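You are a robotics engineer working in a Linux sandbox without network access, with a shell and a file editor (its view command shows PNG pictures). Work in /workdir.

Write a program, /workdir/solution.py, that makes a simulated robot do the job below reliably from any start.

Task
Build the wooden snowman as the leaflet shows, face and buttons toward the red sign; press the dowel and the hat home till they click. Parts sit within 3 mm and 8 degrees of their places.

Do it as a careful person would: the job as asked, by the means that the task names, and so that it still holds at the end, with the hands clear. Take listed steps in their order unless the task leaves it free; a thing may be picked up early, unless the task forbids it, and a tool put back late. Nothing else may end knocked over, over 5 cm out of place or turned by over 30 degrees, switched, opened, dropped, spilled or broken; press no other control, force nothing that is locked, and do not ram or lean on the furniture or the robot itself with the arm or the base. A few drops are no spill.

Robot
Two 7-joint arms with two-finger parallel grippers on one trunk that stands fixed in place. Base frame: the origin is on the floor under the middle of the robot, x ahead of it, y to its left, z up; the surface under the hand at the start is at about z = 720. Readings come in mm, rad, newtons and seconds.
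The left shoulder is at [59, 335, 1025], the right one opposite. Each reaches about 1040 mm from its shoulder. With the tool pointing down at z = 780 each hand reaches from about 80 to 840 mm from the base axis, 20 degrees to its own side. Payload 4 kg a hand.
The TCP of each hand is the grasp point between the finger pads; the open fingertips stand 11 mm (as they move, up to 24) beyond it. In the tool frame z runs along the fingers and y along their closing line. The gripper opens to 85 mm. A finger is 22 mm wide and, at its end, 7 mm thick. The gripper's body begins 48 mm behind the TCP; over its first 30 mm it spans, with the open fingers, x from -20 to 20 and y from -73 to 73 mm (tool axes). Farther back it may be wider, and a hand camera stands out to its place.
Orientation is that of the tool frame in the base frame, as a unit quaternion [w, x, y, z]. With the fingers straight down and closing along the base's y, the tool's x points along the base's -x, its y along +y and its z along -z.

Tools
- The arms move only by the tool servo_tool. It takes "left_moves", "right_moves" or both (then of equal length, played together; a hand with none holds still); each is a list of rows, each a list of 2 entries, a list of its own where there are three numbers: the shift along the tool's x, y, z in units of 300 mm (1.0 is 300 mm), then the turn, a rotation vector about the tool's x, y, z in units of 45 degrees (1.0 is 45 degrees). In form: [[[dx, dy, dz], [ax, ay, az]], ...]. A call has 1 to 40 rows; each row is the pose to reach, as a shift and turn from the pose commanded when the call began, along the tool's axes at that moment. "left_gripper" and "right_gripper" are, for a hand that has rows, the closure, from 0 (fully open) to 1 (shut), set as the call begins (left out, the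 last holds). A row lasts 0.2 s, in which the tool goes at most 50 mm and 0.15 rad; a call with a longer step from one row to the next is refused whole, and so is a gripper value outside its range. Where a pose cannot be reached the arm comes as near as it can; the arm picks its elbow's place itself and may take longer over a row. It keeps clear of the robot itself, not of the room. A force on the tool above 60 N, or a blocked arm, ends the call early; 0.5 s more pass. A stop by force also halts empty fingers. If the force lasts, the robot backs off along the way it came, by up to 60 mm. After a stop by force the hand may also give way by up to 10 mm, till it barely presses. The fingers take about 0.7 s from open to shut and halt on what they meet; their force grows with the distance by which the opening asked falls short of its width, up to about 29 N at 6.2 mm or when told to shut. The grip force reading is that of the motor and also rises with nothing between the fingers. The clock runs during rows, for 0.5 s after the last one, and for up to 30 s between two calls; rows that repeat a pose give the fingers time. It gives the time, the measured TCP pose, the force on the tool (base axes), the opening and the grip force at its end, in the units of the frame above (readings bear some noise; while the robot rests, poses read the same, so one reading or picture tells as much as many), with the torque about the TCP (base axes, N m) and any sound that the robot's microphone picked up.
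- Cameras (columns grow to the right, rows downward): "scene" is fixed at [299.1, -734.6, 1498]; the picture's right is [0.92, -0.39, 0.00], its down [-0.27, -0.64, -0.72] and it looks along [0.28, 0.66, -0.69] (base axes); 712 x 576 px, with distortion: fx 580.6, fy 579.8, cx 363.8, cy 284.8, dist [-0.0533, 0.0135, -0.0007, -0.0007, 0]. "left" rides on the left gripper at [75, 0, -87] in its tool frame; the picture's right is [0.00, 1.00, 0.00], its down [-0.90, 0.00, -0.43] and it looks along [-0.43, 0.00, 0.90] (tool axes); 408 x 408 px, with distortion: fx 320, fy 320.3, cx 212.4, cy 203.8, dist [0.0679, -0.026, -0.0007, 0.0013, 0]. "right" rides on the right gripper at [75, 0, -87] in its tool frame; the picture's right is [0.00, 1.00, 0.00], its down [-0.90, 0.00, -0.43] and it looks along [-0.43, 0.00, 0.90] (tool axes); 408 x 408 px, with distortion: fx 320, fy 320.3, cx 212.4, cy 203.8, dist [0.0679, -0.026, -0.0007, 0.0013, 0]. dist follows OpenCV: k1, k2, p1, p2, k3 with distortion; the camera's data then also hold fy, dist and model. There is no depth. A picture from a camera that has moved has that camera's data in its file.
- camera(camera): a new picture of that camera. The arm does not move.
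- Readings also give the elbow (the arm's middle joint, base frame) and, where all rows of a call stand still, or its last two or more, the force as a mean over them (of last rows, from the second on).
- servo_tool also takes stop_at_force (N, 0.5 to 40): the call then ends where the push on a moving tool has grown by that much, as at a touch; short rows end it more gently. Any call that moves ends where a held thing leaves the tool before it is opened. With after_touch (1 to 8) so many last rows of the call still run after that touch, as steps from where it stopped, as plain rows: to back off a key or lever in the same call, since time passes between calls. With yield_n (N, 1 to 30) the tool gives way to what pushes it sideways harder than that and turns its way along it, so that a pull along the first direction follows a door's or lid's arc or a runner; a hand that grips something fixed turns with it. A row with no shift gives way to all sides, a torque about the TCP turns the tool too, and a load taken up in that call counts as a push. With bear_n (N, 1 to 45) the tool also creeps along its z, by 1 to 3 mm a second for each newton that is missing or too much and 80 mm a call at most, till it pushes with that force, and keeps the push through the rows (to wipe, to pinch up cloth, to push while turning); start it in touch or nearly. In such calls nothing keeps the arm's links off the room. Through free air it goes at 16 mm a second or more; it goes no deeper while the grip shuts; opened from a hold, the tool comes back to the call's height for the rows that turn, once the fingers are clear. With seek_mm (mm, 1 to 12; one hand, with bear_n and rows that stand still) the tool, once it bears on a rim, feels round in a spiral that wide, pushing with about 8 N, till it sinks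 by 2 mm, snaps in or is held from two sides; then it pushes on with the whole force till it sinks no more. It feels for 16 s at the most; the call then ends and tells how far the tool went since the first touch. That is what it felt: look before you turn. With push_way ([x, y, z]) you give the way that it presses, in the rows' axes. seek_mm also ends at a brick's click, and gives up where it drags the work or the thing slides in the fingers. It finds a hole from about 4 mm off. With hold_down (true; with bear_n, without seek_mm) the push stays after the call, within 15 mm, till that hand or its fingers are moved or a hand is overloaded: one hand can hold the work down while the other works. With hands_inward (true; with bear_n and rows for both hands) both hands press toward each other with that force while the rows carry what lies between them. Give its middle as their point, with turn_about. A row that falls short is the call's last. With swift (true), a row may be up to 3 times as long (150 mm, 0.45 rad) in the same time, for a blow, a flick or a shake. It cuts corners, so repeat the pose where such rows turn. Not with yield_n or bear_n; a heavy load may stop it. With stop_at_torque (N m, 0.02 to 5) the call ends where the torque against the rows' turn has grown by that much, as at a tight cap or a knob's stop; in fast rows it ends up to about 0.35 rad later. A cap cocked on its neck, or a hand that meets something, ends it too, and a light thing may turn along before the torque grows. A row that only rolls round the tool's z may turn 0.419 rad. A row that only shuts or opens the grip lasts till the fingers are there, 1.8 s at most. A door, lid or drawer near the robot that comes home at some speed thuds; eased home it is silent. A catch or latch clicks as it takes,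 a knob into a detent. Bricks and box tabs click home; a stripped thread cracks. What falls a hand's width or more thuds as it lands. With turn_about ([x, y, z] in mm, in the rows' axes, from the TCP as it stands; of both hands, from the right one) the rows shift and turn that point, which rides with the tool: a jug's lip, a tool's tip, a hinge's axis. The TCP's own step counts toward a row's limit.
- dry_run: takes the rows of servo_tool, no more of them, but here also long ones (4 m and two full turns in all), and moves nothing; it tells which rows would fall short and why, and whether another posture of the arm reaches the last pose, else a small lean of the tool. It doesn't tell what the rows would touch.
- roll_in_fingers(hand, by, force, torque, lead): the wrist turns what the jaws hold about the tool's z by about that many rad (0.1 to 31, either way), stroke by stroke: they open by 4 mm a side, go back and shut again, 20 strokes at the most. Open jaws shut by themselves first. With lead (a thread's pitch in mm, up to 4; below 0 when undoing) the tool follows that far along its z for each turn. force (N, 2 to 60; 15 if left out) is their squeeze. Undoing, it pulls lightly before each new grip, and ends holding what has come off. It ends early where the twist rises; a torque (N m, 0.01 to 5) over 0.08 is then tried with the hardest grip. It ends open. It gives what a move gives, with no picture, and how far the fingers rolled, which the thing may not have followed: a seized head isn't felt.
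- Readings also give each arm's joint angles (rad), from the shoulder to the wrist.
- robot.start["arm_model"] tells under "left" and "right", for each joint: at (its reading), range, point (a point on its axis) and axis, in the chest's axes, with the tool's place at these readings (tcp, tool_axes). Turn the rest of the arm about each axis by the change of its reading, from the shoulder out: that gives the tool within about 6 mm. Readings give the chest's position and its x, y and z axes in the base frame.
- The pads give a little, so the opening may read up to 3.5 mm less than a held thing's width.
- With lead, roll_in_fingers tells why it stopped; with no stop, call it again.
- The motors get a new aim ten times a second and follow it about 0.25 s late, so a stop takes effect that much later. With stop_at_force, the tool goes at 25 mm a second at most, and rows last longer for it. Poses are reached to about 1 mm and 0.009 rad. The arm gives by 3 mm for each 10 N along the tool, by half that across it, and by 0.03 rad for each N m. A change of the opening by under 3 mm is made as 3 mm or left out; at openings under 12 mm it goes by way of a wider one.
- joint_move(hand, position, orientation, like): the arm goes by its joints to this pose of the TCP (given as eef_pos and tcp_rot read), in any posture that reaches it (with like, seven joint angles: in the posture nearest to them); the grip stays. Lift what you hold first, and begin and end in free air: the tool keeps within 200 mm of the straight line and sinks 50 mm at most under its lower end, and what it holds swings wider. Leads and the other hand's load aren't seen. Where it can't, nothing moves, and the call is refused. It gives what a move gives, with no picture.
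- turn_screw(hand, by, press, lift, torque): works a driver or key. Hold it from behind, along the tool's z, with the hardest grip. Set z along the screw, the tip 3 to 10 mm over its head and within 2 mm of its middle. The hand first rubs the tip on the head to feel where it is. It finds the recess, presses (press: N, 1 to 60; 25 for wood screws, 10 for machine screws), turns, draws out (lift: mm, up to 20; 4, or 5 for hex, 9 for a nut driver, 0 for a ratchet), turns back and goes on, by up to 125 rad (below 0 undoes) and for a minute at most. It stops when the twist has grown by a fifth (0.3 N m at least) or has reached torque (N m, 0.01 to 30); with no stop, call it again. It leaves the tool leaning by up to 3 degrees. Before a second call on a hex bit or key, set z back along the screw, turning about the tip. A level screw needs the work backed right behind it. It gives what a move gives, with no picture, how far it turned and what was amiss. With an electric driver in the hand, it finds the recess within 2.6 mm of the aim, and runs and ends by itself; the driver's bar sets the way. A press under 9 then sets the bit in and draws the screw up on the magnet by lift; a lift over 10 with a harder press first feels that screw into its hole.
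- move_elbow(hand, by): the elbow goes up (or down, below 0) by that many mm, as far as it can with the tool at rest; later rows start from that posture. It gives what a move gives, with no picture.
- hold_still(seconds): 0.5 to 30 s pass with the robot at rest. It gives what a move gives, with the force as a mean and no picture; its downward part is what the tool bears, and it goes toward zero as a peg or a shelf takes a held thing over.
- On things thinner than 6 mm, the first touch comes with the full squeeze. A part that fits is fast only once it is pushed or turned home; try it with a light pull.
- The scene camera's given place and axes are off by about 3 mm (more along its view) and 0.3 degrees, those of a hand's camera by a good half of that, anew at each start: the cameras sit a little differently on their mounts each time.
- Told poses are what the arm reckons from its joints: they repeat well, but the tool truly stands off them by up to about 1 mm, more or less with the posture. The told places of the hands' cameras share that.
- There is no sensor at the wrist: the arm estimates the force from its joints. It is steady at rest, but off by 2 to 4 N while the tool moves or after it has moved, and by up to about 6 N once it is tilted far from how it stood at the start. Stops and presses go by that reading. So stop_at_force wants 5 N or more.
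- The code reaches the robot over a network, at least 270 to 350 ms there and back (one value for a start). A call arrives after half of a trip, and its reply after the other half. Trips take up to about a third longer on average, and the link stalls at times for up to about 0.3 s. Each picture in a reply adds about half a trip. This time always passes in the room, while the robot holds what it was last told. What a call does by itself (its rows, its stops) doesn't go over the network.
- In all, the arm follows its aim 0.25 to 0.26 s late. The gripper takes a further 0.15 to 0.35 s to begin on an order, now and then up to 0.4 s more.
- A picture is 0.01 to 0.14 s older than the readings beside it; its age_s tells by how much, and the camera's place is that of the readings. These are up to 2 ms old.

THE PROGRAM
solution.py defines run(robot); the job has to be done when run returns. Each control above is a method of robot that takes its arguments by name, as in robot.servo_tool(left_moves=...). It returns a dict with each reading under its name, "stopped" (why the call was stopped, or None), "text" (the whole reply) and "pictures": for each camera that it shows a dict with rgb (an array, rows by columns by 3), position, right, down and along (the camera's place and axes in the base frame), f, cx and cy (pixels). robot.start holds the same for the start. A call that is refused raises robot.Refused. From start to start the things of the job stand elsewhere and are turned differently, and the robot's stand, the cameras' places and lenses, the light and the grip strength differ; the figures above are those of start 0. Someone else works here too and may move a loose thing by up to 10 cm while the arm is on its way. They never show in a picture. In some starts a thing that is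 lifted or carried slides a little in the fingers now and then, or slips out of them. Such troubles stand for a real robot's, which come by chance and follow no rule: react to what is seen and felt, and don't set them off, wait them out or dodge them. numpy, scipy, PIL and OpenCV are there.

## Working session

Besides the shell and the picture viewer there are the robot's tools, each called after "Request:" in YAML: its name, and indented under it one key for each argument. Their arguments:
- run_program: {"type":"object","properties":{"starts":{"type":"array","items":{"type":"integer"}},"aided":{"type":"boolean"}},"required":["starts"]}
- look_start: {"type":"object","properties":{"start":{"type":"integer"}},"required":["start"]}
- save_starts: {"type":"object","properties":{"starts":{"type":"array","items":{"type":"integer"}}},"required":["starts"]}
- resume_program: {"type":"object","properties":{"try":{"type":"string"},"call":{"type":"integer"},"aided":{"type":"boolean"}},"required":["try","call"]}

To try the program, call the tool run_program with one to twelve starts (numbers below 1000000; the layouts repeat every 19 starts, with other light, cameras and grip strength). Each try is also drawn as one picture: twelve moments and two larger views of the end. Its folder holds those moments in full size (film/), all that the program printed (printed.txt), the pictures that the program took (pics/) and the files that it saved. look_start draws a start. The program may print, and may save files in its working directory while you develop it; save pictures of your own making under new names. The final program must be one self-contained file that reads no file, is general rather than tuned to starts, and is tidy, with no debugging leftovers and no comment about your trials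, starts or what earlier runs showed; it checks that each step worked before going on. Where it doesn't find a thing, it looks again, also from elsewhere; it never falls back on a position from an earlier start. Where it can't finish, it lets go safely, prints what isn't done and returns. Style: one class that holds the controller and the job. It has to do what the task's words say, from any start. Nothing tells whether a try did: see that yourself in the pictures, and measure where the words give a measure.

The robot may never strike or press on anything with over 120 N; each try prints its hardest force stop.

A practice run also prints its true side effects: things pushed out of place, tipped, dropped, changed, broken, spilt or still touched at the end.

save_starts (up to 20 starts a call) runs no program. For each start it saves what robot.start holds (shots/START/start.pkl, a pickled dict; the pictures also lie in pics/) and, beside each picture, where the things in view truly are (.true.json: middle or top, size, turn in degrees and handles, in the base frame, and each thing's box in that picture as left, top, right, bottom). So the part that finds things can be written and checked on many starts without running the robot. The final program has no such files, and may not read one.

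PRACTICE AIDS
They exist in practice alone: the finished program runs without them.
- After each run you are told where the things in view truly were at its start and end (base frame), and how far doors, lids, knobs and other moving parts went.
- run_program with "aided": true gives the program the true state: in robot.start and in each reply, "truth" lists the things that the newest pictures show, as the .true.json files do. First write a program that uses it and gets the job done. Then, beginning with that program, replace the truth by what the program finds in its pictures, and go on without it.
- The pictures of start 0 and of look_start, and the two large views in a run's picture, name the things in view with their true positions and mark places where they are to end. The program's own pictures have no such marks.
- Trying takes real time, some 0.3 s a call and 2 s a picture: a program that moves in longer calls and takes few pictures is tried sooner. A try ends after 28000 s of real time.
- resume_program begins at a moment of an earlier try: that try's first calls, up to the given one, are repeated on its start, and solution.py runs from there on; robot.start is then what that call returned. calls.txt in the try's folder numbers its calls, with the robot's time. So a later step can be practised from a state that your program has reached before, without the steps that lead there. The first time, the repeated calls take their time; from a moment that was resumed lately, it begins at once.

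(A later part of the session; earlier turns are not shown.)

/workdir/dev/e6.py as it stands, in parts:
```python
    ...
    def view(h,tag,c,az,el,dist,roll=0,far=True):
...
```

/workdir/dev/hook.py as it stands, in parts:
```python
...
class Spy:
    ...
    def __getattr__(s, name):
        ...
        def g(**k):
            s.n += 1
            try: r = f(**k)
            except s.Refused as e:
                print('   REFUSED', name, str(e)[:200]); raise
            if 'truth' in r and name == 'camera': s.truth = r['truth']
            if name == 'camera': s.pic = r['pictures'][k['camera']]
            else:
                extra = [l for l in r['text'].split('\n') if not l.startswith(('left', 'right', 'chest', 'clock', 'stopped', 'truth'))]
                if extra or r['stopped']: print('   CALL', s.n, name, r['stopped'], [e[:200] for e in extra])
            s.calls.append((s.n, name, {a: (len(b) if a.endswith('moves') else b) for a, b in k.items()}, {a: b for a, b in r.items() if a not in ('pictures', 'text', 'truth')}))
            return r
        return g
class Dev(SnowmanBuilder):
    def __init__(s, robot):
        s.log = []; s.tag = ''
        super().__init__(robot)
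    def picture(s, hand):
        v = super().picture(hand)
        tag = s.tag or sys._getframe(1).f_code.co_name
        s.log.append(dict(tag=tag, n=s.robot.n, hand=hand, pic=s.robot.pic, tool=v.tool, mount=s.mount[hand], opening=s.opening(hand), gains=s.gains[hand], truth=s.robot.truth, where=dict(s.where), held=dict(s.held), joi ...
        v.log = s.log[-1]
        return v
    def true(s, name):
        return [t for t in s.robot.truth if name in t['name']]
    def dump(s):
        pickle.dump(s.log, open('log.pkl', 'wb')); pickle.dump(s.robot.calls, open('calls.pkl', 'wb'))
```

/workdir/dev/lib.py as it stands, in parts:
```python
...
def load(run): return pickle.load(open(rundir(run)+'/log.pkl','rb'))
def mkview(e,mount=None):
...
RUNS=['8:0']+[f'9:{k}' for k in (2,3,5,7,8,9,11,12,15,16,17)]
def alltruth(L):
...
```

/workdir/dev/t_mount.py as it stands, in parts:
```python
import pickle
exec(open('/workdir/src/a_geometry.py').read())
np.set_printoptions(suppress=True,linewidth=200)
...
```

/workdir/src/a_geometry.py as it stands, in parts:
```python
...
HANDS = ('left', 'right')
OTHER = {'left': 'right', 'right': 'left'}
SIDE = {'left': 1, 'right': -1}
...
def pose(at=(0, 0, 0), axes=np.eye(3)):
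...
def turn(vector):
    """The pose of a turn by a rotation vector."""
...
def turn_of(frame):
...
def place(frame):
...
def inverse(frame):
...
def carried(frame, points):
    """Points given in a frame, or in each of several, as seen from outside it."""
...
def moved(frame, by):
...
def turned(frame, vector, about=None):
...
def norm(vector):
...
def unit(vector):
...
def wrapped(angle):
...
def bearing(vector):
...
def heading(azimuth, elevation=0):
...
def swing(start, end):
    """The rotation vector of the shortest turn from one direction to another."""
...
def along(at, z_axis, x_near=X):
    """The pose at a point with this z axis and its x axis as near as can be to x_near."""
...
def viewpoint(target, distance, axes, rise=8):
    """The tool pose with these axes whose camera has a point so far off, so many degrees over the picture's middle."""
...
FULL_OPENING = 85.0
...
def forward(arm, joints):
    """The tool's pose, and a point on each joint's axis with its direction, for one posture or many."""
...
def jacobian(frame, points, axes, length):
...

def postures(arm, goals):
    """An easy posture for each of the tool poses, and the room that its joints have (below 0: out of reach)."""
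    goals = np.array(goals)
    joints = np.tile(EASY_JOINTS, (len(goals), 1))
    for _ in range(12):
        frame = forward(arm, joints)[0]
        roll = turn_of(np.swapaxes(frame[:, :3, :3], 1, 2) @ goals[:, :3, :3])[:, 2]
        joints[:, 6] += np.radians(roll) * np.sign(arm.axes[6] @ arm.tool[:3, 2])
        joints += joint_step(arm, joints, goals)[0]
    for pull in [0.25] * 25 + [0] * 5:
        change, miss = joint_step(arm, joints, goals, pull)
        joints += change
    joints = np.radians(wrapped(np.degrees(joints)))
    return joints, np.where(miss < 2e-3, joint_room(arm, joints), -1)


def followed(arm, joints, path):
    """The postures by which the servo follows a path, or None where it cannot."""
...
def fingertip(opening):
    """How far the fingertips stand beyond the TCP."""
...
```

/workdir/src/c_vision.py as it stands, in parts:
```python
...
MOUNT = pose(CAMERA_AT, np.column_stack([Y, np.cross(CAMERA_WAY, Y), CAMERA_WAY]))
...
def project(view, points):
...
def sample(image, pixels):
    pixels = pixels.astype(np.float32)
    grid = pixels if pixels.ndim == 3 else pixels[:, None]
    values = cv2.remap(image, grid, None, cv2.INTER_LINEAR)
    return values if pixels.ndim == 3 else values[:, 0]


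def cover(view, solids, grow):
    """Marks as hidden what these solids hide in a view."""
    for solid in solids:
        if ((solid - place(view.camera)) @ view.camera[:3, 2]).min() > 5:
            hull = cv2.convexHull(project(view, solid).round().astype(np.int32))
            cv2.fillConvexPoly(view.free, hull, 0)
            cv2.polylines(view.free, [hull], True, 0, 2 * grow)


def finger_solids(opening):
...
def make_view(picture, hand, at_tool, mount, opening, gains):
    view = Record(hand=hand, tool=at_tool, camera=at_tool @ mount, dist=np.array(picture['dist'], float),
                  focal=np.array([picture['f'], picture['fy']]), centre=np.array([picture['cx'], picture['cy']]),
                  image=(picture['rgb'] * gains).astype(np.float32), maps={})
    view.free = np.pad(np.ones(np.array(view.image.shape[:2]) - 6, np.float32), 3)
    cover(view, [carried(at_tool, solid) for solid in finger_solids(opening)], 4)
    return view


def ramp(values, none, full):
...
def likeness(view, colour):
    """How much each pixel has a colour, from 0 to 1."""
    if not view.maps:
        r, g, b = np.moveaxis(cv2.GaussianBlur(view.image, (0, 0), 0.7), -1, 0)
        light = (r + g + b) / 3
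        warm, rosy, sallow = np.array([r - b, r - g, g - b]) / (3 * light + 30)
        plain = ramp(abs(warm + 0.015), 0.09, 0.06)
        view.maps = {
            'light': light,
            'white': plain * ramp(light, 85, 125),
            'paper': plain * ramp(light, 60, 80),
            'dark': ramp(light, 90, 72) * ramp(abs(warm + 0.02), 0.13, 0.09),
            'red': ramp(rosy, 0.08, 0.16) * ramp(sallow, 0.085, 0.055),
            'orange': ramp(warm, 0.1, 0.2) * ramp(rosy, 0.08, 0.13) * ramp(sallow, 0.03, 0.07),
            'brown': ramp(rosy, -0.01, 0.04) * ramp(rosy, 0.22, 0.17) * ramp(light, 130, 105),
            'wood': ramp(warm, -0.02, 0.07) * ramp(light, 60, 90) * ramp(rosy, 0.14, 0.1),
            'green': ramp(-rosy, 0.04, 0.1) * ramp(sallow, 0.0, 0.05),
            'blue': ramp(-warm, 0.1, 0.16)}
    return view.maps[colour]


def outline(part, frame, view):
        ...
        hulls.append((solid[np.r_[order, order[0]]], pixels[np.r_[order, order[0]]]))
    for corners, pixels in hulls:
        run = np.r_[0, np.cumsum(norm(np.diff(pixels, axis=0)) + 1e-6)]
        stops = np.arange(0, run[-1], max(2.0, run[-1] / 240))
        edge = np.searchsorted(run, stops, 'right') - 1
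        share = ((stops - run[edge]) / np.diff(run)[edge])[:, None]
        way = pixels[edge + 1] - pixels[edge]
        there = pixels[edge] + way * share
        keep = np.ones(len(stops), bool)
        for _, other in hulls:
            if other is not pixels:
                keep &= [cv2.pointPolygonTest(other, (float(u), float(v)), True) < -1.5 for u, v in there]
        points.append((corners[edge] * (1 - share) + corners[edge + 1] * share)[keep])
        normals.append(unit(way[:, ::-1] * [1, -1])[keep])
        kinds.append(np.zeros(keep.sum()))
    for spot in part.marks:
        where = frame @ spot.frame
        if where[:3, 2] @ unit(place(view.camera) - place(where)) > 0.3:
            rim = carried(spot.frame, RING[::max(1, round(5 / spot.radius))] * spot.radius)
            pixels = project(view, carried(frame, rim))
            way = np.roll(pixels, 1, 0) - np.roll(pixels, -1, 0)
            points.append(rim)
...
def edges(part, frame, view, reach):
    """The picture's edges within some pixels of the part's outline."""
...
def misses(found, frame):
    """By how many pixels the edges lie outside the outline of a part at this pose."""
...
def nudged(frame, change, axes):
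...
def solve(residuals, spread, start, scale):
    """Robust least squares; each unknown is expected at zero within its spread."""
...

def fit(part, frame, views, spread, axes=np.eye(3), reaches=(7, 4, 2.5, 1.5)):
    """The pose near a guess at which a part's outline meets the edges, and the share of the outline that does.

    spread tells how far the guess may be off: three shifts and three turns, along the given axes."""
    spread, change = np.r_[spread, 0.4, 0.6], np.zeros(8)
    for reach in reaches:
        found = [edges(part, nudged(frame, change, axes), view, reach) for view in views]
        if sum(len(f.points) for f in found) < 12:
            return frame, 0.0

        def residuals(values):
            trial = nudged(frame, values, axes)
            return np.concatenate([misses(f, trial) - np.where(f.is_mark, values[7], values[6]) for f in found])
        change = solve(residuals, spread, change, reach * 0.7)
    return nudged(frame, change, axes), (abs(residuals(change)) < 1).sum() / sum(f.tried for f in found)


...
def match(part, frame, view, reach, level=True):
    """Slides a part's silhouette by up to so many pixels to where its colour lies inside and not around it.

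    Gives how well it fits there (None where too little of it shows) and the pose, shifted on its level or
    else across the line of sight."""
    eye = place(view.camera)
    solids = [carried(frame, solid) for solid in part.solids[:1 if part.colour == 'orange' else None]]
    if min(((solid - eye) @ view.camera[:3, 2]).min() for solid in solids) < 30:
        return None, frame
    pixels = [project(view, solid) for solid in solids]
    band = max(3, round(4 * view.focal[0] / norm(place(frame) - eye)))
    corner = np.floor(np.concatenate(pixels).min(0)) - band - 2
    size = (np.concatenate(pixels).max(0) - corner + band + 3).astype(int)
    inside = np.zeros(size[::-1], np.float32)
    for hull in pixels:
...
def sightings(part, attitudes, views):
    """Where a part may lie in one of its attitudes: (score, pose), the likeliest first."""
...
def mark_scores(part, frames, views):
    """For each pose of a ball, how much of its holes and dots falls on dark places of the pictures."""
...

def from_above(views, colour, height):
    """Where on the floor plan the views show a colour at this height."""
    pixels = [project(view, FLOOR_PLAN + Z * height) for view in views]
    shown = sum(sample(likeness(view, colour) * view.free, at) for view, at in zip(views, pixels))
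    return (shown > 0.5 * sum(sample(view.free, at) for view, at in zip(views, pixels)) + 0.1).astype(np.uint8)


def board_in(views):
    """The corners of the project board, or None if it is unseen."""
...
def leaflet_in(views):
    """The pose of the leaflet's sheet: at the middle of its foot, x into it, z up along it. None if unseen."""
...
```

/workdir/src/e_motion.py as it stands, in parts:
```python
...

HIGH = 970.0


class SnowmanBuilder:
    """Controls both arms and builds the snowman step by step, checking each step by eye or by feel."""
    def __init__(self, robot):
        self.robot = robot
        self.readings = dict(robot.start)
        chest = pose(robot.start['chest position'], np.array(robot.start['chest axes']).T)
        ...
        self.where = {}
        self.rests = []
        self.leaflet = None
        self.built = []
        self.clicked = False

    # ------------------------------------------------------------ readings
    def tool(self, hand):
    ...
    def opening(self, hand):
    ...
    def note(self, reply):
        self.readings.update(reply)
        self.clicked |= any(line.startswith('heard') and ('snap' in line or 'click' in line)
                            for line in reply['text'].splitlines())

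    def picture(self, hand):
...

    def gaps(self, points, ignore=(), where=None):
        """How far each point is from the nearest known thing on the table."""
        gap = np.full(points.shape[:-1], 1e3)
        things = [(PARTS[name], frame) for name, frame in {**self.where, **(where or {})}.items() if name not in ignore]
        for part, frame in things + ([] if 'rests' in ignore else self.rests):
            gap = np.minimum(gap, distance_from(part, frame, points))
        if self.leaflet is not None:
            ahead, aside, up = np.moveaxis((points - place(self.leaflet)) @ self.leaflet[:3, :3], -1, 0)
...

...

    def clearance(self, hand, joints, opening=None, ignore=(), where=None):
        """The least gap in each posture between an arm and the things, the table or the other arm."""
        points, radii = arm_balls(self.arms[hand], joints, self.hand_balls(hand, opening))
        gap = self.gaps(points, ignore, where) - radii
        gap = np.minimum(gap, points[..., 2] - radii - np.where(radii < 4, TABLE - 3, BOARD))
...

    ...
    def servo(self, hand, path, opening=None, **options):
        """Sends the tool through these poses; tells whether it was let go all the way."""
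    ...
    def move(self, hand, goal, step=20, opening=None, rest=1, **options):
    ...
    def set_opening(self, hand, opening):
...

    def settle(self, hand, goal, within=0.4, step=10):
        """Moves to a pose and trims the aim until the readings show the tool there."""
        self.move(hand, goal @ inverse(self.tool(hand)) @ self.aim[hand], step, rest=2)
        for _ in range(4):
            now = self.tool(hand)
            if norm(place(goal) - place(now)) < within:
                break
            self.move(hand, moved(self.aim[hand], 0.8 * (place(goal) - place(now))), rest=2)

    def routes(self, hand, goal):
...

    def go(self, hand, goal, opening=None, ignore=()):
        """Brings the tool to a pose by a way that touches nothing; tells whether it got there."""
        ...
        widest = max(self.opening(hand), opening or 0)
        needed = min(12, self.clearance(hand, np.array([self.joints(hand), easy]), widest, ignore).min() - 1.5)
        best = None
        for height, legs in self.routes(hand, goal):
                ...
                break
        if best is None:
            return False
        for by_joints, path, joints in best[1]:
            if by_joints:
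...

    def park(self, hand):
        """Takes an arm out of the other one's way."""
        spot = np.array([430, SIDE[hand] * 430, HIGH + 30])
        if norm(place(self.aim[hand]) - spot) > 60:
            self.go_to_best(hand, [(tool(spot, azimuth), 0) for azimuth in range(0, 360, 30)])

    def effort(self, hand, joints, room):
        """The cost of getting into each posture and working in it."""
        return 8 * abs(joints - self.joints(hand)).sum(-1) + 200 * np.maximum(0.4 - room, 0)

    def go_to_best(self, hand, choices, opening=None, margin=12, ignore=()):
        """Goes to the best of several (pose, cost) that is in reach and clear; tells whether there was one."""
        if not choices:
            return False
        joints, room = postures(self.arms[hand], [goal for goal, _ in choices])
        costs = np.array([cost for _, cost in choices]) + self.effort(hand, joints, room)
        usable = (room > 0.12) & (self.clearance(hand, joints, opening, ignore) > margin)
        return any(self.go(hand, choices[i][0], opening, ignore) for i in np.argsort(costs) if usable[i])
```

View /workdir/v/a.png

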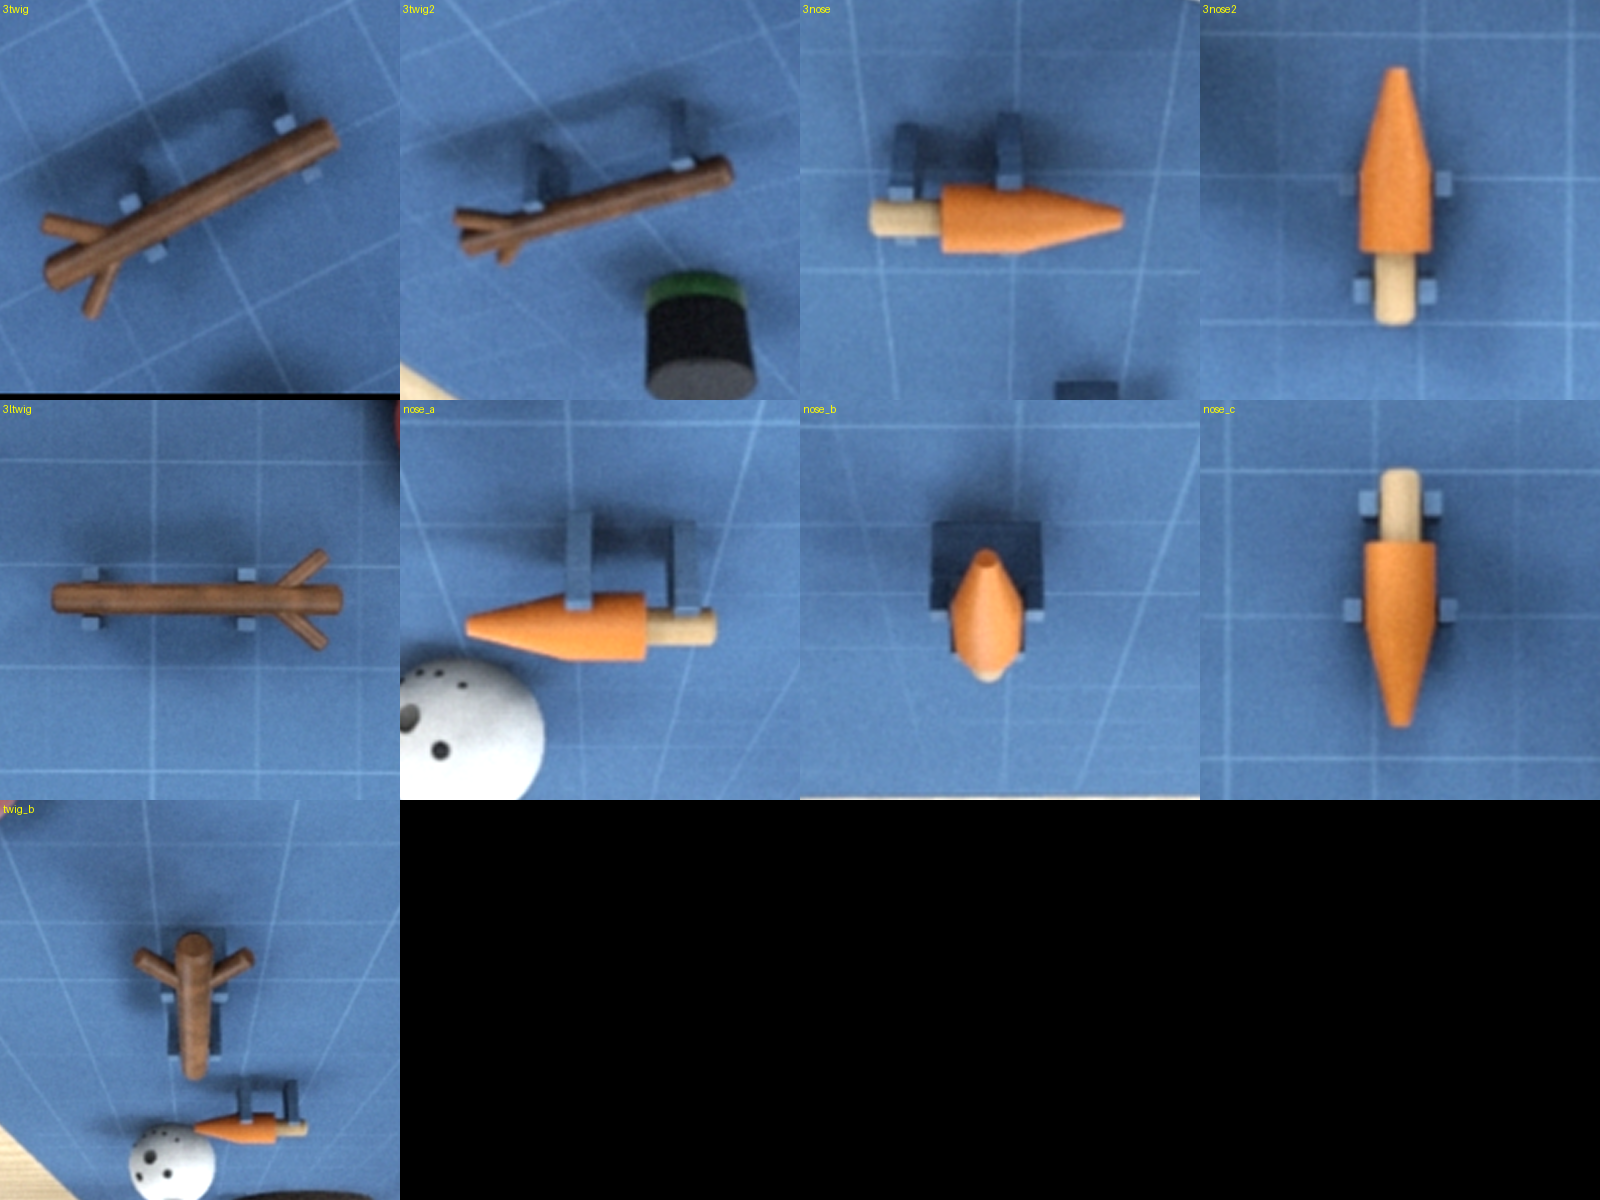

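```bash
cd /workdir && cat > src/b_parts.py <<'E'


# ---------------------------------------------------------------- the kit's parts

RING = np.array([heading(a) for a in np.arange(0, 360, 7.5)])
TABLE, BOARD, LEAFLET_SLANT = 720.0, 726.0, 26.0
ARM_ELEVATION, TAILS = 25.0, -145.0
SIGN_AT = pose((44, 0, 17))


def lathe(*profile):
    """Points of a convex body of revolution with these (z, radius) rings."""
    return np.concatenate([RING * radius + Z * z for z, radius in profile])


def rod(radius, start, end, chamfer):
    return lathe((start, radius - chamfer), (start + chamfer, radius), (end - chamfer, radius),
                 (end, radius - chamfer))


def box(frame, *half):
    return carried(frame, np.array(list(itertools.product((-1, 1), repeat=3))) * half)


def mark(at, normal, radius):
    """A round dark place on a surface: a hole or a dot of paint."""
    return Record(frame=along(at, normal), radius=radius)


def dot(ball_radius, azimuth, elevation, radius):
    way = heading(azimuth, elevation)
    return mark(way * math.sqrt(ball_radius ** 2 - radius ** 2), way, radius)


def bore(half, radius):
    return [mark(Z * half, Z, radius), mark(-Z * half, -Z, radius)]


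def shape(colour, radius, half, solids, marks=(), **traits):
    """A part's model. girth bounds it about its axis; raised is its middle's height on its rest; a part that is
    round may sit at any turn about its axis, and one that is reversible either way up."""
    usual = dict(girth=radius, raised=None, round=False, reversible=False, shown=(-math.inf, math.inf))
    return Record(colour=colour, radius=radius, half=half, solids=solids, marks=marks, **{**usual, **traits})


def ball(radius, half, dots):
    rings = [(z, math.sqrt(radius ** 2 - z ** 2)) for z in half * np.sin(np.linspace(-1, 1, 17)) / math.sin(1)]
    return shape('white', radius, half, [lathe(*rings)], bore(half, 5.65) + [dot(radius, *spot) for spot in dots],
                 round=not dots, reversible=not dots)


def twig():
    branches = [carried(along(Z * 19, (0, side * 10.5, 8)), rod(1.9, 0, 13.2, 0.4)) for side in (1, -1)]
    return shape('brown', 3.25, 32, [rod(3.25, -32.3, 31.3, 0.8)] + branches, girth=11, raised=16)


def scarf():
    ring = lathe(*[(4 * math.sin(a), 20 * math.cos(a)) for a in np.linspace(-1.3, 1.3, 11)])
    tails = [box(turn(Z * (TAILS + a)) @ pose(X * 22), 8, 3.5, 2) for a in (13, -13)]
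    return shape('red', 20, 4, [ring] + tails, bore(4, 5.5))


def cut(part, low, high):
    """The stretch of a part that shows between two places on its axis."""
    solids = [np.clip(solid, (-math.inf, -math.inf, low), (math.inf, math.inf, high)) for solid in part.solids]
    return Record(**{**vars(part), 'solids': solids, 'shown': (low + 0.1, high - 0.1)})


PARTS = {
    'stand': shape('wood', 52, 10, [lathe((10, 50.5))], [mark(Z * 10, Z, 5.2)]),
    'sign': shape('red', 7, 7, [box(pose(), 1.5, 24, 7)], girth=24),
    'dowel': shape('wood', 4.85, 78, [rod(4.85, -78, 78, 1)], round=True, reversible=True),
    'large ball': ball(28, 23, []),
    'buttoned ball': ball(23, 19, [(90, ARM_ELEVATION, 3.7), (-90, ARM_ELEVATION, 3.7),
                                   (0, 24, 2.5), (0, 0, 2.5), (0, -24, 2.5)]),
    'scarf': scarf(),
    'head': ball(19, 16, [(0, 0, 3.5), (24, 25, 2.0), (-24, 25, 2.0), (37, -20, 1.3), (-37, -20, 1.3),
                          (19, -32, 1.3), (-19, -32, 1.3), (0, -35, 1.3)]),
    'brim': shape('dark', 23, 2.5, [rod(23, -2.5, 2.5, 0.5)], bore(2.5, 6), raised=11.5, round=True, reversible=True),
    'crown': shape('dark', 15, 13, [rod(15, -13, 13, 0.8)], round=True),
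    'nose': shape('orange', 5.5, 20, [lathe((-8.3, 5.5), (4.5, 5.5), (20.5, 1.5)), rod(3.2, -19.4, -7, 0.8)], raised=16),
    'left twig': twig(),
    'right twig': twig(),
}
STANDING_DOWEL, DOWEL_TOP = cut(PARTS['dowel'], -48, 80), cut(PARTS['dowel'], 58, 80)

# The leaflet's steps: the height of each stacked part over the stand's middle, and for each plugged part its host,
# the direction of its socket and how far its middle lies from the host's.
STACKED = {'dowel': 74, 'large ball': 33, 'buttoned ball': 75, 'scarf': 98, 'head': 118, 'brim': 136.5, 'crown': 152}
PLUGGED = {'nose': ('head', heading(0), 27), 'left twig': ('buttoned ball', heading(-90, ARM_ELEVATION), 43.3),
           'right twig': ('buttoned ball', heading(90, ARM_ELEVATION), 43.3)}
STEPS = [*STACKED, *PLUGGED]

# What the kit's parts rest on at first, as upright cylinders on the board: radius and height.
RESTS = {'dowel': (12.5, 30), 'brim': (18, 9), 'nose': (19, 16), 'left twig': (27, 16), 'right twig': (27, 16)}


def distance_from(part, frame, points):
    """How far points lie outside the cylinder, or the ball, that holds a part."""
    local = (points - place(frame)) @ frame[:3, :3]
    gap = np.hypot(np.maximum(norm(local[..., :2]) - part.girth, 0), np.maximum(abs(local[..., 2]) - part.half, 0))
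    return np.maximum(gap, norm(local) - part.radius) if part.colour == 'white' else gap


def balls_of(part, frame):
    """Balls (x, y, z, radius) that cover a part."""
    size = min(part.girth, part.half)
    centres = RING[::6] * (part.girth - size) if part.girth > part.half else \
        np.outer(np.linspace(-1, 1, 9) * (part.half - size), Z)
    return np.column_stack([carried(frame, centres), np.full(len(centres), size)])


def solids_of(part, frame):
    return [carried(frame, solid) for solid in part.solids]


def underside(part, frame):
    """The height of a part's lowest point."""
    return min(solid[:, 2].min() for solid in solids_of(part, frame))


def restings(name):
    """The ways in which a part may rest over the origin, the usual one first: (model, poses)."""
    part = PARTS[name]
    standing = [pose(Z * (BOARD + part.half))]

    def lying(height, yaws):
        return [along(Z * (BOARD + height), heading(yaw), Z) for yaw in yaws]
    if name in PLUGGED:
        return [(part, lying(height, range(0, 360, 10))) for height in (part.raised, part.radius)]
    return {'dowel': [(STANDING_DOWEL, standing), (part, lying(part.radius, range(0, 180, 4)))],
            'scarf': [(part, [standing[0] @ turn(Z * yaw) for yaw in range(0, 360, 15)])],
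            'brim': [(part, [pose(Z * (BOARD + PARTS['brim'].raised))]), (part, standing)],
            'crown': [(part, standing), (part, lying(part.radius, range(0, 180, 15)))]}.get(name, [(part, standing)])


def righted(name, frame):
    """Of the poses in which a part looks the same, the one whose z, or for a plugged part whose x, is most up."""
    if name == 'nose' or name in ('dowel', 'crown') and abs(frame[2, 2]) < 0.5:
        return along(place(frame), frame[:3, 2], Z)
    if name in PLUGGED:
        return frame if frame[2, 0] > 0 else frame @ turn(Z * 180)
    if frame[2, 2] < 0 and (PARTS[name].reversible or name == 'scarf'):
        return frame @ turn(heading(TAILS) * 180)
    return frame


def holds(name):
    """The ways to take a part: tool poses in its frame with the TCP where the pads touch it, each with a cost."""
    if name in PLUGGED:
        lying = along((0, 0, 0), X, -Z)
        at, tilts = {'nose': (6.5, (0, 10, 20))}.get(name, (0, (25, 35, 45)))
        return [(pose(Z * at) @ lying @ tool((0, 0, 0), 0, tilt, roll), 0) for tilt in tilts for roll in (0, 180)]
    azimuths, tilts, at = range(0, 360, 15), range(0, 181, 15), 0
    if name == 'scarf':
        azimuths, tilts = [TAILS + a + b for a in (0, 180) for b in range(-30, 31, 10)], (0, 5, 10, 15)
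    elif name == 'dowel':
        tilts, at = (0, 15, 30, 45, 60, 90), 66
    return [(tool(Z * at, azimuth, tilt, roll), 0.3 * min(tilt, 180 - tilt) + 10 * (roll == 0))
            for azimuth in azimuths for tilt in tilts for roll in (180, 0)]
E
python - <<'E'
import re
s=open('/workdir/src/c_vision.py').read()
s=s.replace('''        keep = np.ones(len(stops), bool)
        for _, other in hulls:
            if other is not pixels:
                keep &= [cv2.pointPolygonTest(other, (float(u), float(v)), True) < -1.5 for u, v in there]
        points.append((corners[edge] * (1 - share) + corners[edge + 1] * share)[keep])
''','''        on_part = corners[edge] * (1 - share) + corners[edge + 1] * share
        keep = (on_part[:, 2] > part.shown[0]) & (on_part[:, 2] < part.shown[1])
        for _, other in hulls:
            if other is not pixels:
                keep &= [cv2.pointPolygonTest(other, (float(u), float(v)), True) < -1.5 for u, v in there]
        points.append(on_part[keep])
''')
s=s.replace('''def cover(view, solids, grow):
    """Marks as hidden what these solids hide in a view."""
    for solid in solids:
        if ((solid - place(view.camera)) @ view.camera[:3, 2]).min() > 5:
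            hull = cv2.convexHull(project(view, solid).round().astype(np.int32))
            cv2.fillConvexPoly(view.free, hull, 0)
            cv2.polylines(view.free, [hull], True, 0, 2 * grow)
''','''def covered(view, solids, grow):
    """A view in which what these solids hide is marked as unseen."""
    free = view.free.copy()
    for solid in solids:
        if ((solid - place(view.camera)) @ view.camera[:3, 2]).min() > 5:
            hull = cv2.convexHull(project(view, solid).round().astype(np.int32))
            cv2.fillConvexPoly(free, hull, 0)
            cv2.polylines(free, [hull], True, 0, 2 * grow)
    return Record(**{**vars(view), 'free': free})
''')
s=s.replace('''    cover(view, [carried(at_tool, solid) for solid in finger_solids(opening)], 4)
    return view
''','''    return covered(view, [carried(at_tool, solid) for solid in finger_solids(opening)], 4)
''')
s=s.replace("        view.maps = {\n","        view.maps.update({\n").replace("'blue': ramp(-warm, 0.1, 0.16)}\n","'blue': ramp(-warm, 0.1, 0.16)})\n")
s=s.replace('''    pixels = pixels.astype(np.float32)
    grid = pixels if pixels.ndim == 3 else pixels[:, None]
    values = cv2.remap(image, grid, None, cv2.INTER_LINEAR)
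    return values if pixels.ndim == 3 else values[:, 0]
''','''    grid = pixels.astype(np.float32).reshape(len(pixels), -1, 2)
    return cv2.remap(image, grid, None, cv2.INTER_LINEAR).reshape(pixels.shape[:-1] + image.shape[2:])
''')
s=s.replace("solids = [carried(frame, solid) for solid in part.solids[:1 if part.colour == 'orange' else None]]","solids = solids_of(part, frame)[:1 if part.colour == 'orange' else None]")
s=s.replace('''def from_above(''','''def likeliest_turn(part, frame, views):
    """The pose of a ball that its holes and dots tell, and by how much it beats all that differ from it."""
    steps = np.arange(900) + 0.5
    ways = [heading(a, e) for a, e in zip(steps * 137.508, np.degrees(np.arcsin(steps / 450 - 1)))]
    axes = np.array([along(place(frame), way) for way in [Z, -Z] + ways])
    bored = Record(marks=part.marks[:2])
    axes = axes[np.union1d([0, 1], np.argsort(-mark_scores(bored, axes, views))[:24])]
    frames = (axes[:, None] @ np.array([turn(Z * yaw) for yaw in range(0, 360, 360 if part.round else 4)])).reshape(-1, 4, 4)
    scores = mark_scores(part, frames, views) + 0.4 * (abs(frames[:, 2, 2]) > 0.999)
    best = frames[scores.argmax()]
    alike = abs(frames[:, :3, 2] @ best[:3, 2]) > 0.9 if part.round else norm(turn_of(inverse(best) @ frames)) < 25
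    return best, scores.max() - scores[~alike].max(initial=0)


def banded(frame, views):
    """The crown's pose with the green band at its lower end."""
    def green(end):
        band = carried(frame, RING * PARTS['crown'].radius + Z * end * 10)
        outward = RING @ frame[:3, :3].T
        return sum((sample(likeness(view, 'green') * view.free, project(view, band))
                    * ((outward * unit(place(view.camera) - band)).sum(-1) > 0.2)).sum() for view in views)
    return frame if green(-1) >= green(1) else frame @ turn(X * 180)


def crossing(points, views):
    """The point nearest to the lines of sight through one point for each view."""
    across = [np.eye(3) - np.outer(way, way) for way in (unit(p - place(view.camera)) for p, view in zip(points, views))]
    weights = np.array(across) + 1e-3 * np.eye(3)
    return np.linalg.solve(weights.sum(0), sum(weight @ point for weight, point in zip(weights, points)))


def recognised(part, guesses, views, spread, reach=30):
    """The best fit of a part that sets out from some guesses at its pose: (pose, share of its outline seen)."""
    tries = []
    for guess in guesses:
        found = [(view, *match(part, guess, view, reach)) for view in views]
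        found = [(view, score, place(frame)) for view, score, frame in found if score is not None]
        if found:
            seen, scores, points = zip(*found)
            tries.append((np.mean(scores), pose(crossing(points, seen), guess[:3, :3])))
    starts = [frame for score, frame in sorted(tries, key=lambda entry: -entry[0])[:3] if score > 0.3]
    if len(guesses) == 1:
        starts += guesses
    return max([fit(part, frame, views, spread) for frame in starts], key=lambda entry: entry[1], default=(guesses[0], 0))


def fitted_mount(views, stands):
    """The camera's mount, and the stand's place, at which the stand lies alike in all views."""
    found = [edges(PARTS['stand'], stand, view, 1.5) for view, stand in zip(views, stands)]
    middle = pose((*place(np.mean(stands, 0))[:2], BOARD + PARTS['stand'].half))

    def residuals(values):
        result = []
        for f, stand in zip(found, stands):
            f.view.camera = f.view.tool @ MOUNT @ nudged(pose(), values, np.eye(3))
            gaps = misses(f, pose(place(middle) + values[6:9], stand[:3, :3])) - np.where(f.is_mark, values[10], values[9])
            result.append(gaps * np.where(f.is_mark, 0.25, 0.15))
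        return np.concatenate(result)
    values = solve(residuals, np.array([1.6, 1.6, 2.5, 0.17, 0.17, 0.17, 9, 9, 0.2, 0.3, 0.6]), np.zeros(11), 10)
    return MOUNT @ nudged(pose(), values, np.eye(3)), place(middle) + values[6:9]


def from_above(''')
open('/workdir/src/c_vision.py','w').write(s)
E
cat > dev/t_cal.py <<'E'
exec(open('/workdir/dev/lib.py').read())
for r in RUNS:
    L=load(r); W=alltruth(L)
    for h in HANDS:
        E=[e for e in L if e['tag']=='cal' and e['hand']==h]; Vs=[covered(mkview(e),solids_of(PARTS['sign'],W['sign']),6) for e in E]
        F=[recognised(PARTS['stand'],[W['stand']],[v],[3,3,4,0,0,0]) for v in Vs]
        m,at=fitted_mount(Vs[:4],[f for f,s in F[:4]])
        out=[]
        for v in Vs:
            v.camera=v.tool@m; out.append((place(fit(PARTS['stand'],pose(at),[v],[3,3,4,0,0,0])[0])-at).round(1))
        d=inverse(MOUNT)@m
        print(f'{r:5s}',h[0],round(min(s for f,s in F),2),place(d).round(1),turn_of(d),(at-place(W['stand'])).round(1),'res',*out)
E
python dev/t_cal.py
```

```text
8:0   l 1.0 [ 1.   0.3 -3.3] [-0.01  0.08  0.01] [-1.  -0.7 -0. ] res [0.2 0.1 0. ] [-0.1 -0.1 -0.4] [ 0.  -0.1  0.1] [-0.2  0.2  0. ] [0.2 0.2 0.5] [ 0.4 -0.1  0.1]
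8:0   r 0.53 [0.7 2.4 2.7] [ 0.05  0.2  -0.04] [-0.1 -2.2 -0. ] res [-0.5  0.4  0.1] [-0.   0.1 -0.7] [0.4 0.2 0. ] [-0.2  0.8 -0.1] [-0.4  0.6 -1.1]
9:2   l 1.0 [-0.6  1.7 -4.5] [-0.02 -0.    0.01] [-1.2 -0.9 -0. ] res [-0.   0.  -0.6] [ 0.  -0.  -0.7] [-0. -0.  0.] [-0.   0.1 -0.1] [-0.1  0.1  0.4] [-0.7 -0.5 -0.5]
9:2   r 1.0 [ 1.7  0.4 -0.3] [-0.05  0.07 -0.  ] [-0.2 -0.2 -0. ] res [0.1 0.1 0.6] [-0.   0.  -0.1] [-0.4  0.1  0.5] [-0.2 -0.1  0.1] [-0.6 -0.1 -0.4]
9:3   l 1.0 [-1.4 -1.2  1.3] [0.09 0.07 0.01] [-0. -0.  0.] res [0.2 0.3 0.2] [-0.  -0.1 -0.1] [-0.   0.1 -0.1] [-0.2  0.   0.1] [ 0.3 -0.1  0.9] [-0.2 -0.   0.1]
9:3   r 0.99 [-0.5  0.7  0.5] [-0.04 -0.09  0.02] [-0.2  0.1 -0. ] res [ 0.2 -0.2  1. ] [ 0.  -0.  -0.2] [-0.3 -0.  -0. ] [0.  0.1 0. ] [-0.1  0.1  0.1] [-0.2 -0.3  0. ]
9:5   l 1.0 [ 1.8  1.3 -0.1] [-0.03  0.08  0.01] [-0.6 -0.1 -0. ] res [ 0.1  0.  -0.4] [-0.1  0.  -0.5] [-0.2 -0.1  0.3] [-0.5  0.5  0.6] [-0.1  0.3  0.3] [-0.4  0.5 -0.3]
9:5   r 1.0 [ 0.6  0.6 -1.1] [-0.04  0.01  0.01] [-0.2 -0.5 -0. ] res [ 0.2  0.  -0.1] [-0.1 -0.  -0.4] [-0.2  0.1  0.2] [-0.2 -0.2  0.2] [-0.3  0.2 -0.3]
9:7   l 0.99 [ 0.1  2.1 -0.1] [-0.08  0.09  0.01] [-0.1 -0.6 -0. ] res [0.3 0.1 0.4] [ 0.  -0.1 -0.2] [ 0.1  0.1 -0.2] [-0.2 -0.   0.1] [-0.2  0.2  0.3] [-0.3 -0.2 -0.5]
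9:7   r 0.99 [-0.6  1.6  1.2] [-0.12  0.07  0.01] [-0.  -0.9 -0. ] res [0.2 0.3 0.3] [-0.   0.  -0.1] [-0.  -0.1  0.3] [-0.7 -0.2  0.4] [-0.1 -0.4  0.4] [-0.5 -0.3 -0. ]
9:8   l 1.0 [-1.6 -1.4  2.4] [-0.   -0.05 -0.  ] [ 0.8 -1.1  0. ] res [ 0.3 -0.2  0. ] [-0.   0.1 -0.3] [-0.2 -0.1 -0.1] [-0.   0.1  0.2] [-0.1  0.6  0.6] [ 0.2 -0.8  1.7]
9:8   r 1.0 [ 0.7 -0.  -3.3] [-0.05  0.02 -0.  ] [-1.6  0.5 -0. ] res [ 0.2  0.1 -0. ] [-0.  -0.1 -0.7] [-0.3  0.1  0.1] [-0.1 -0.1  0.2] [-0.4  0.1 -0.3]
9:9   l 1.0 [1.1 2.3 0. ] [-0.06  0.13  0.  ] [-0.4 -0.2 -0. ] res [0.2 0.2 0.2] [-0.  -0.  -0.3] [-0.2 -0.1  0. ] [-0.   0.1  0.1] [-0.3  0.4  0.2] [-0.1  0.3 -0.1]
9:9   r 1.0 [-1.1  0.2 -0.3] [0.02 0.   0.01] [-1.2 -0.4 -0. ] res [-0.   0.1  0.1] [-0.2  0.1 -0.1] [0.1 0.  0.4] [-0.2 -0.2 -0.2] [-0.8  0.3 -0.1]
9:11  l 1.0 [0.9 0.2 1.7] [0.04 0.08 0.01] [-0.2 -0.4  0. ] res [0.  0.1 0.1] [ 0.1  0.1 -0.2] [-0.2 -0.1 -0.2] [-0.2  0.2  0.5] [-0.2  0.2  0.5] [-0.   0.1  0.4]
9:11  r 1.0 [0.2 0.3 0.9] [-0.08  0.11  0.01] [-0.2 -0.9  0. ] res [ 0.2  0.4 -0.2] [-0.1 -0.1 -0.1] [-0.2  0.   0.4] [-0.3 -0.1  0.2] [-0.5  0.6 -0.1]
9:12  l 0.99 [-0.3  0.7  1.4] [-0.06  0.08 -0.  ] [ 0.  -0.1  0. ] res [0.5 0.1 0. ] [-0.1 -0.1 -0.2] [-0.   0.1  0.1] [-0.4  0.3  0.4] [-0.1  0.1  0.6] [-0.3 -0.2  0.2]
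9:12  r 0.99 [-0.4  1.   0.3] [-0.09  0.11  0.01] [ 0.  -0.1 -0. ] res [0.1 0.4 0.2] [-0.  -0.1 -0.1] [-0.2  0.1  0.2] [-0.1 -0.   0.1] [-0.  -0.2 -0.3]
9:15  l 0.67 [2.5 0.7 3.4] [-0.03  0.07  0.01] [-0.3 -0.1  0. ] res [ 0.1 -0.1 -0.1] [ 0.1  0.1 -0.3] [-0.3 -0.1  0.2] [-0.3  0.2  0.4] [0.2 0.1 0.6] [-0.4  0.1  0.1]
9:15  r 1.0 [ 1.8 -0.3 -1.8] [-0.05  0.04  0.01] [-1.1  0.5 -0. ] res [ 0.3  0.1 -0.2] [-0.1 -0.1 -0.4] [-0.1  0.1 -0.1] [-0.1 -0.1  0.2] [ 0.  -0.4  0.2] [-0.2  0.5 -0. ]
9:16  l 1.0 [-2.  -0.1  2.1] [0.01 0.06 0.01] [0.8 0.1 0. ] res [0.3 0.2 0.1] [-0.1 -0.1 -0.1] [-0.1 -0.   0.1] [-0.1  0.1  0. ] [-0.2  0.4  0.4] [-0.5  0.  -0.2]
9:16  r 1.0 [ 2.   0.5 -0.4] [-0.02  0.07 -0.01] [-0.1 -0.2 -0. ] res [ 0.   0.2 -0. ] [ 0.1 -0.1 -0.5] [-0.3  0.1  0.2] [ 0.1  0.  -0. ] [ 0.4 -0.1 -0. ]
9:17  l 1.0 [ 0.1 -0.7 -1. ] [ 0.01  0.04 -0.  ] [ 0.1 -0.3 -0. ] res [ 0.2  0.  -0.1] [-0.   0.  -0.5] [-0.2  0.   0.2] [-0.2  0.1  0.2] [-0.6  0.2  0.3] [-0.7  0.7 -0.5]
9:17  r 1.0 [-1.2 -1.   1.6] [-0.06  0.06  0.  ] [ 0.5 -0.8  0. ] res [ 0.3  0.5 -0. ] [-0.  -0.1 -0.1] [-0.2 -0.1  0.2] [-0.4 -0.   0.3] [-0.8  0.3 -0.4]
```

```bash
cd /workdir && python - <<'E'
s=open('src/e_motion.py').read()
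s=s.replace('''        self.rests = []
        self.leaflet = None
        self.built = []
        self.clicked = False
''','''        self.rests = {}
        self.board = None
        self.leaflet = None
        self.calibrated = set()
        self.built = []
        self.clicks = 0
        self.snapped = set()
''')
s=s.replace('''        self.readings.update(reply)
        self.clicked |= any(line.startswith('heard') and ('snap' in line or 'click' in line)
                            for line in reply['text'].splitlines())
''','''        """Takes in a reply, and raises if a hand has lost what it held."""
        self.readings.update(reply)
        self.clicks += any(text.startswith('heard') and ('snap' in text or 'click' in text)
                           for text in reply['text'].splitlines())
        for hand, load in self.held.items():
            if load and self.opening(hand) < 0.5 * load.width:
                self.held[hand], self.aim[hand] = None, self.tool(hand)
                raise RuntimeError(f'the {load.name} slipped out of the fingers')
''')
s=s.replace('''        things = [(PARTS[name], frame) for name, frame in {**self.where, **(where or {})}.items() if name not in ignore]
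        for part, frame in things + ([] if 'rests' in ignore else self.rests):
            gap = np.minimum(gap, distance_from(part, frame, points))
''','''        things = {**{name: (PARTS[name], frame) for name, frame in self.where.items()}, **self.rests}
        for name, (part, frame) in things.items():
            if name not in ignore:
                gap = np.minimum(gap, distance_from(part, frame, points))
''')
s=s.replace("def gaps(self, points, ignore=(), where=None):","def gaps(self, points, ignore=()):")
s=s.replace("def clearance(self, hand, joints, opening=None, ignore=(), where=None):","def clearance(self, hand, joints, opening=None, ignore=()):")
s=s.replace("self.gaps(points, ignore, where)","self.gaps(points, ignore)")
s=s.replace('''    def settle(self, hand, goal, within=0.4, step=10):
        """Moves to a pose and trims the aim until the readings show the tool there."""
        self.move(hand, goal @ inverse(self.tool(hand)) @ self.aim[hand], step, rest=2)
        for _ in range(4):
            now = self.tool(hand)
            if norm(place(goal) - place(now)) < within:
                break
            self.move(hand, moved(self.aim[hand], 0.8 * (place(goal) - place(now))), rest=2)
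''','''    def trimmed(self, hand, goal):
        """The aim that brings the tool to a pose if it goes on missing its aim as it does now."""
        return goal @ inverse(self.tool(hand)) @ self.aim[hand]

    def give(self, hand, way):
        """How the tool shifts and turns (rad) for each newton that pushes it along a direction."""
        jac = jacobian(*forward(self.arms[hand], self.joints(hand)), 1)
        return jac @ jac[:3].T @ way / JOINT_STIFFNESS

    def push(self, hand, goal, way, limit, step=2.5):
        """Moves straight to a pose in short steps, steering against the arm's give, till a click or a limit in N.

        Tells how far short of the pose it ends; the push is then taken off."""
        free = inverse(self.tool(hand)) @ self.aim[hand]
        clicks, give, blocked = self.clicks, self.give(hand, way), 0
        soft = give[:3] @ way
        drift = np.r_[give[:3] - soft * way, np.degrees(give[3:])] / soft
        left = (place(goal) - place(self.tool(hand))) @ way
        for _ in range(60):
            load = (place(self.aim[hand]) - place(self.tool(hand) @ free)) @ way / soft
            if left < 0.4 or load > limit or self.clicks > clicks:
                break
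            stride = min(step, left + 0.3)
            aim = self.trimmed(hand, moved(goal, -way * (left - stride)))
            going = self.move(hand, nudged(aim, drift * stride * blocked, np.eye(3)))
            before, left = left, (place(goal) - place(self.tool(hand))) @ way
            blocked = np.clip(1.3 - 1.6 * (before - left) / stride, 0, 1)
            if not going:
                break
        if load > 2:
            self.move(hand, moved(goal, -way * left) @ free, step=5)
        return left
''')
s=s.replace("HIGH = 970.0\n","HIGH = 970.0\nJOINT_STIFFNESS = 1.1e6\n")
s=s.replace('''        if best is None:
            return False
        for by_joints''','''        if best is None:
            return may_park and self.park(OTHER[hand]) and self.go(hand, goal, opening, ignore, False)
        for by_joints''')
s=s.replace("def go(self, hand, goal, opening=None, ignore=()):","def go(self, hand, goal, opening=None, ignore=(), may_park=True):")
s=s.replace('''        needed = min(12, self.clearance(hand, np.array([self.joints(hand), easy]), widest, ignore).min() - 1.5)
''','''        ends = self.clearance(hand, np.array([self.joints(hand), easy]), widest, (*ignore, 'other arm'))
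        needed = min(12, ends.min() - 1.5, self.clearance(hand, self.joints(hand), widest, ignore) - 1.5)
''')
s=s[:s.index("    def park(self, hand):")]+'''    def park(self, hand):
        """Takes an empty hand out of the other one's way; tells whether it moved."""
        spot = np.array([430, SIDE[hand] * 430, HIGH + 30])
        if self.held[hand] or norm(place(self.aim[hand]) - spot) < 60:
            return False
        return self.go_to_best(hand, [(tool(spot, azimuth), 0) for azimuth in range(0, 360, 30)], may_park=False)

    def go_to_best(self, hand, choices, opening=None, margin=12, ignore=(), may_park=True):
        """Goes to the best of several (pose, cost) that is in reach and clear; tells whether there was one."""
        if not choices:
            return False
        joints, room = postures(self.arms[hand], [goal for goal, _ in choices])
        costs = [cost for _, cost in choices] + 8 * abs(joints - self.joints(hand)).sum(-1) + cramp(room)
        idle = ('other arm',) if may_park and not self.held[OTHER[hand]] else ()
        usable = (room > 0.12) & (self.clearance(hand, joints, opening, (*ignore, *idle)) > margin)
        order = [i for i in np.argsort(costs) if usable[i]]
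        return any(self.go(hand, choices[i][0], opening, ignore, may_park) for i in order[:8])
'''
open('src/e_motion.py','w').write(s)
s=open('src/a_geometry.py').read()
s=s.replace('''def postures(arm, goals):''','''def cramp(room):
    """The cost of working with so little room for the joints."""
    return 200 * np.maximum(0.4 - room, 0)


def postures(arm, goals):''')
s=s.replace('''    for _ in range(12):
        frame = forward(arm, joints)[0]''','''    for _ in range(12):
        frame = forward(arm, joints)[0]''')
open('src/a_geometry.py','w').write(s)
s=open('src/c_vision.py').read()
s=s.replace("reaches=(7, 4, 2.5, 1.5)):","reaches=(9, 6, 4, 2.5, 1.5)):")
open('src/c_vision.py','w').write(s)
E
cat > src/f_look.py <<'E'

    # ------------------------------------------------------------ finding the things

    def look(self, target, eyes, distance=160, hands=HANDS, ignore=()):
        """A picture of a point from the best of some (direction, cost) that has a free line of sight."""
        steps = np.linspace(30, distance, 14)
        choices = [(along(target + way * distance, -way) @ turn(Z * roll) @ turn(X * -8) @ inverse(MOUNT), cost)
                   for way, cost in eyes if self.gaps(target + np.outer(steps, way), ignore).min() > 10
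                   for roll in range(0, 360, 30)]
        for hand in sorted(hands, key=lambda side: norm(self.arms[side].points[1] - target)):
            if self.go_to_best(hand, choices, FULL_OPENING):
                return self.picture(hand)
        raise RuntimeError('there is no free place to look from')

    def unhidden(self, view, frame, ignore):
        """A view without the things that stand between its camera and a pose."""
        eye = place(view.camera)
        solids = [solid for name, other in self.where.items() if name not in (*ignore, 'stand', 'dowel')
                  and norm(place(other) - eye) < norm(place(frame) - eye) for solid in solids_of(PARTS[name], other)]
        if 'dowel' in self.built and 'dowel' not in ignore:
            above = (inverse(self.where['dowel']) @ frame)[2, 3] + 10
            solids += solids_of(cut(PARTS['dowel'], min(above, 70), 80), self.where['dowel'])
        return covered(view, solids, 3)

    def overview(self, round_number):
        """Pictures of the whole table from above, from other places in each round."""
        x, tilt = ((590, 25.5), (500, 25.5), (640, 45))[round_number % 3]
        views = []
        for hand, y in (('left', 330), ('right', -110), ('right', -370), ('left', 90)):
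            if self.go(hand, viewpoint(np.array([x, y, BOARD]), 450, tool((0, 0, 0), 0, tilt, 180)[:3, :3], 0)):
                views.append(self.picture(hand))
        return views

    def survey(self, wanted):
        """Finds the loose things anew, and looks from elsewhere as long as one of the wanted ones is missing."""
        for round_number in range(3):
            views = self.overview(round_number)
            if self.leaflet is None:
                self.leaflet, self.board = leaflet_in(views), board_in(views)
            solids = [solid for name in self.built for solid in solids_of(PARTS[name], self.where[name])]
            if self.leaflet is not None:
                solids.append(box(self.leaflet @ pose(Z * 100), 1, 215, 100))
            self.identify([covered(view, solids, 2) for view in views])
            if all(name in self.where for name in wanted):
                return
        raise RuntimeError('cannot see the ' + ' or the '.join(name for name in wanted if name not in self.where))

    def identify(self, views):
        """Gives each loose part the likeliest place that the views show and that no likelier part takes."""
        loose = [name for name in STEPS if name not in self.built]
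        if 'stand' not in self.where:
            loose.append('stand')
        for name in loose:
            self.where.pop(name, None)
        for rank, least in ((0, 0.55), (1, 0.5), (0, 0.35), (1, 0.35)):
            found = [(score, name, frame) for name in loose if name not in self.where
                     for model, frames in restings(name)[rank:rank + 1] for score, frame in sightings(model, frames, views)]
            for score, name, frame in sorted(found, key=lambda entry: -entry[0]):
                taken = any(norm((place(frame) - place(self.where[other]))[:2]) < 18 for other in loose if other in self.where)
                if score > least and name not in self.where and not taken:
                    self.where[name] = frame
        if all(name in loose and name in self.where for name in TWIGS):
            self.where.update(zip(TWIGS, sorted((self.where[name] for name in TWIGS), key=lambda frame: -frame[1, 3])))
        for name in RESTS:
            if name in self.where and name + ' rest' not in self.rests:
                self.note_rest(name)

    def note_rest(self, name):
        radius, height = RESTS[name]
        at = pose((*place(self.where[name])[:2], BOARD + height / 2))
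        self.rests[name + ' rest'] = shape('blue', radius, height / 2, []), at

    def stand_in(self, view):
        """The stand's pose in a view, turned as its sign tells; None if it isn't about where it was."""
        stand = self.where['stand']
        view = self.unhidden(view, stand, ('sign',))
        yaws = range(-20, 21, 10) if 'sign' in self.where else range(0, 360, 10)
        sign, share = recognised(PARTS['sign'], [stand @ turn(Z * yaw) @ SIGN_AT for yaw in yaws], [view],
                                 [2, 2, 0.5, 0, 0, 5], 12)
        stand = along(place(stand), Z, (place(sign) - place(stand)) @ sign[:3, 0] * sign[:3, 0])
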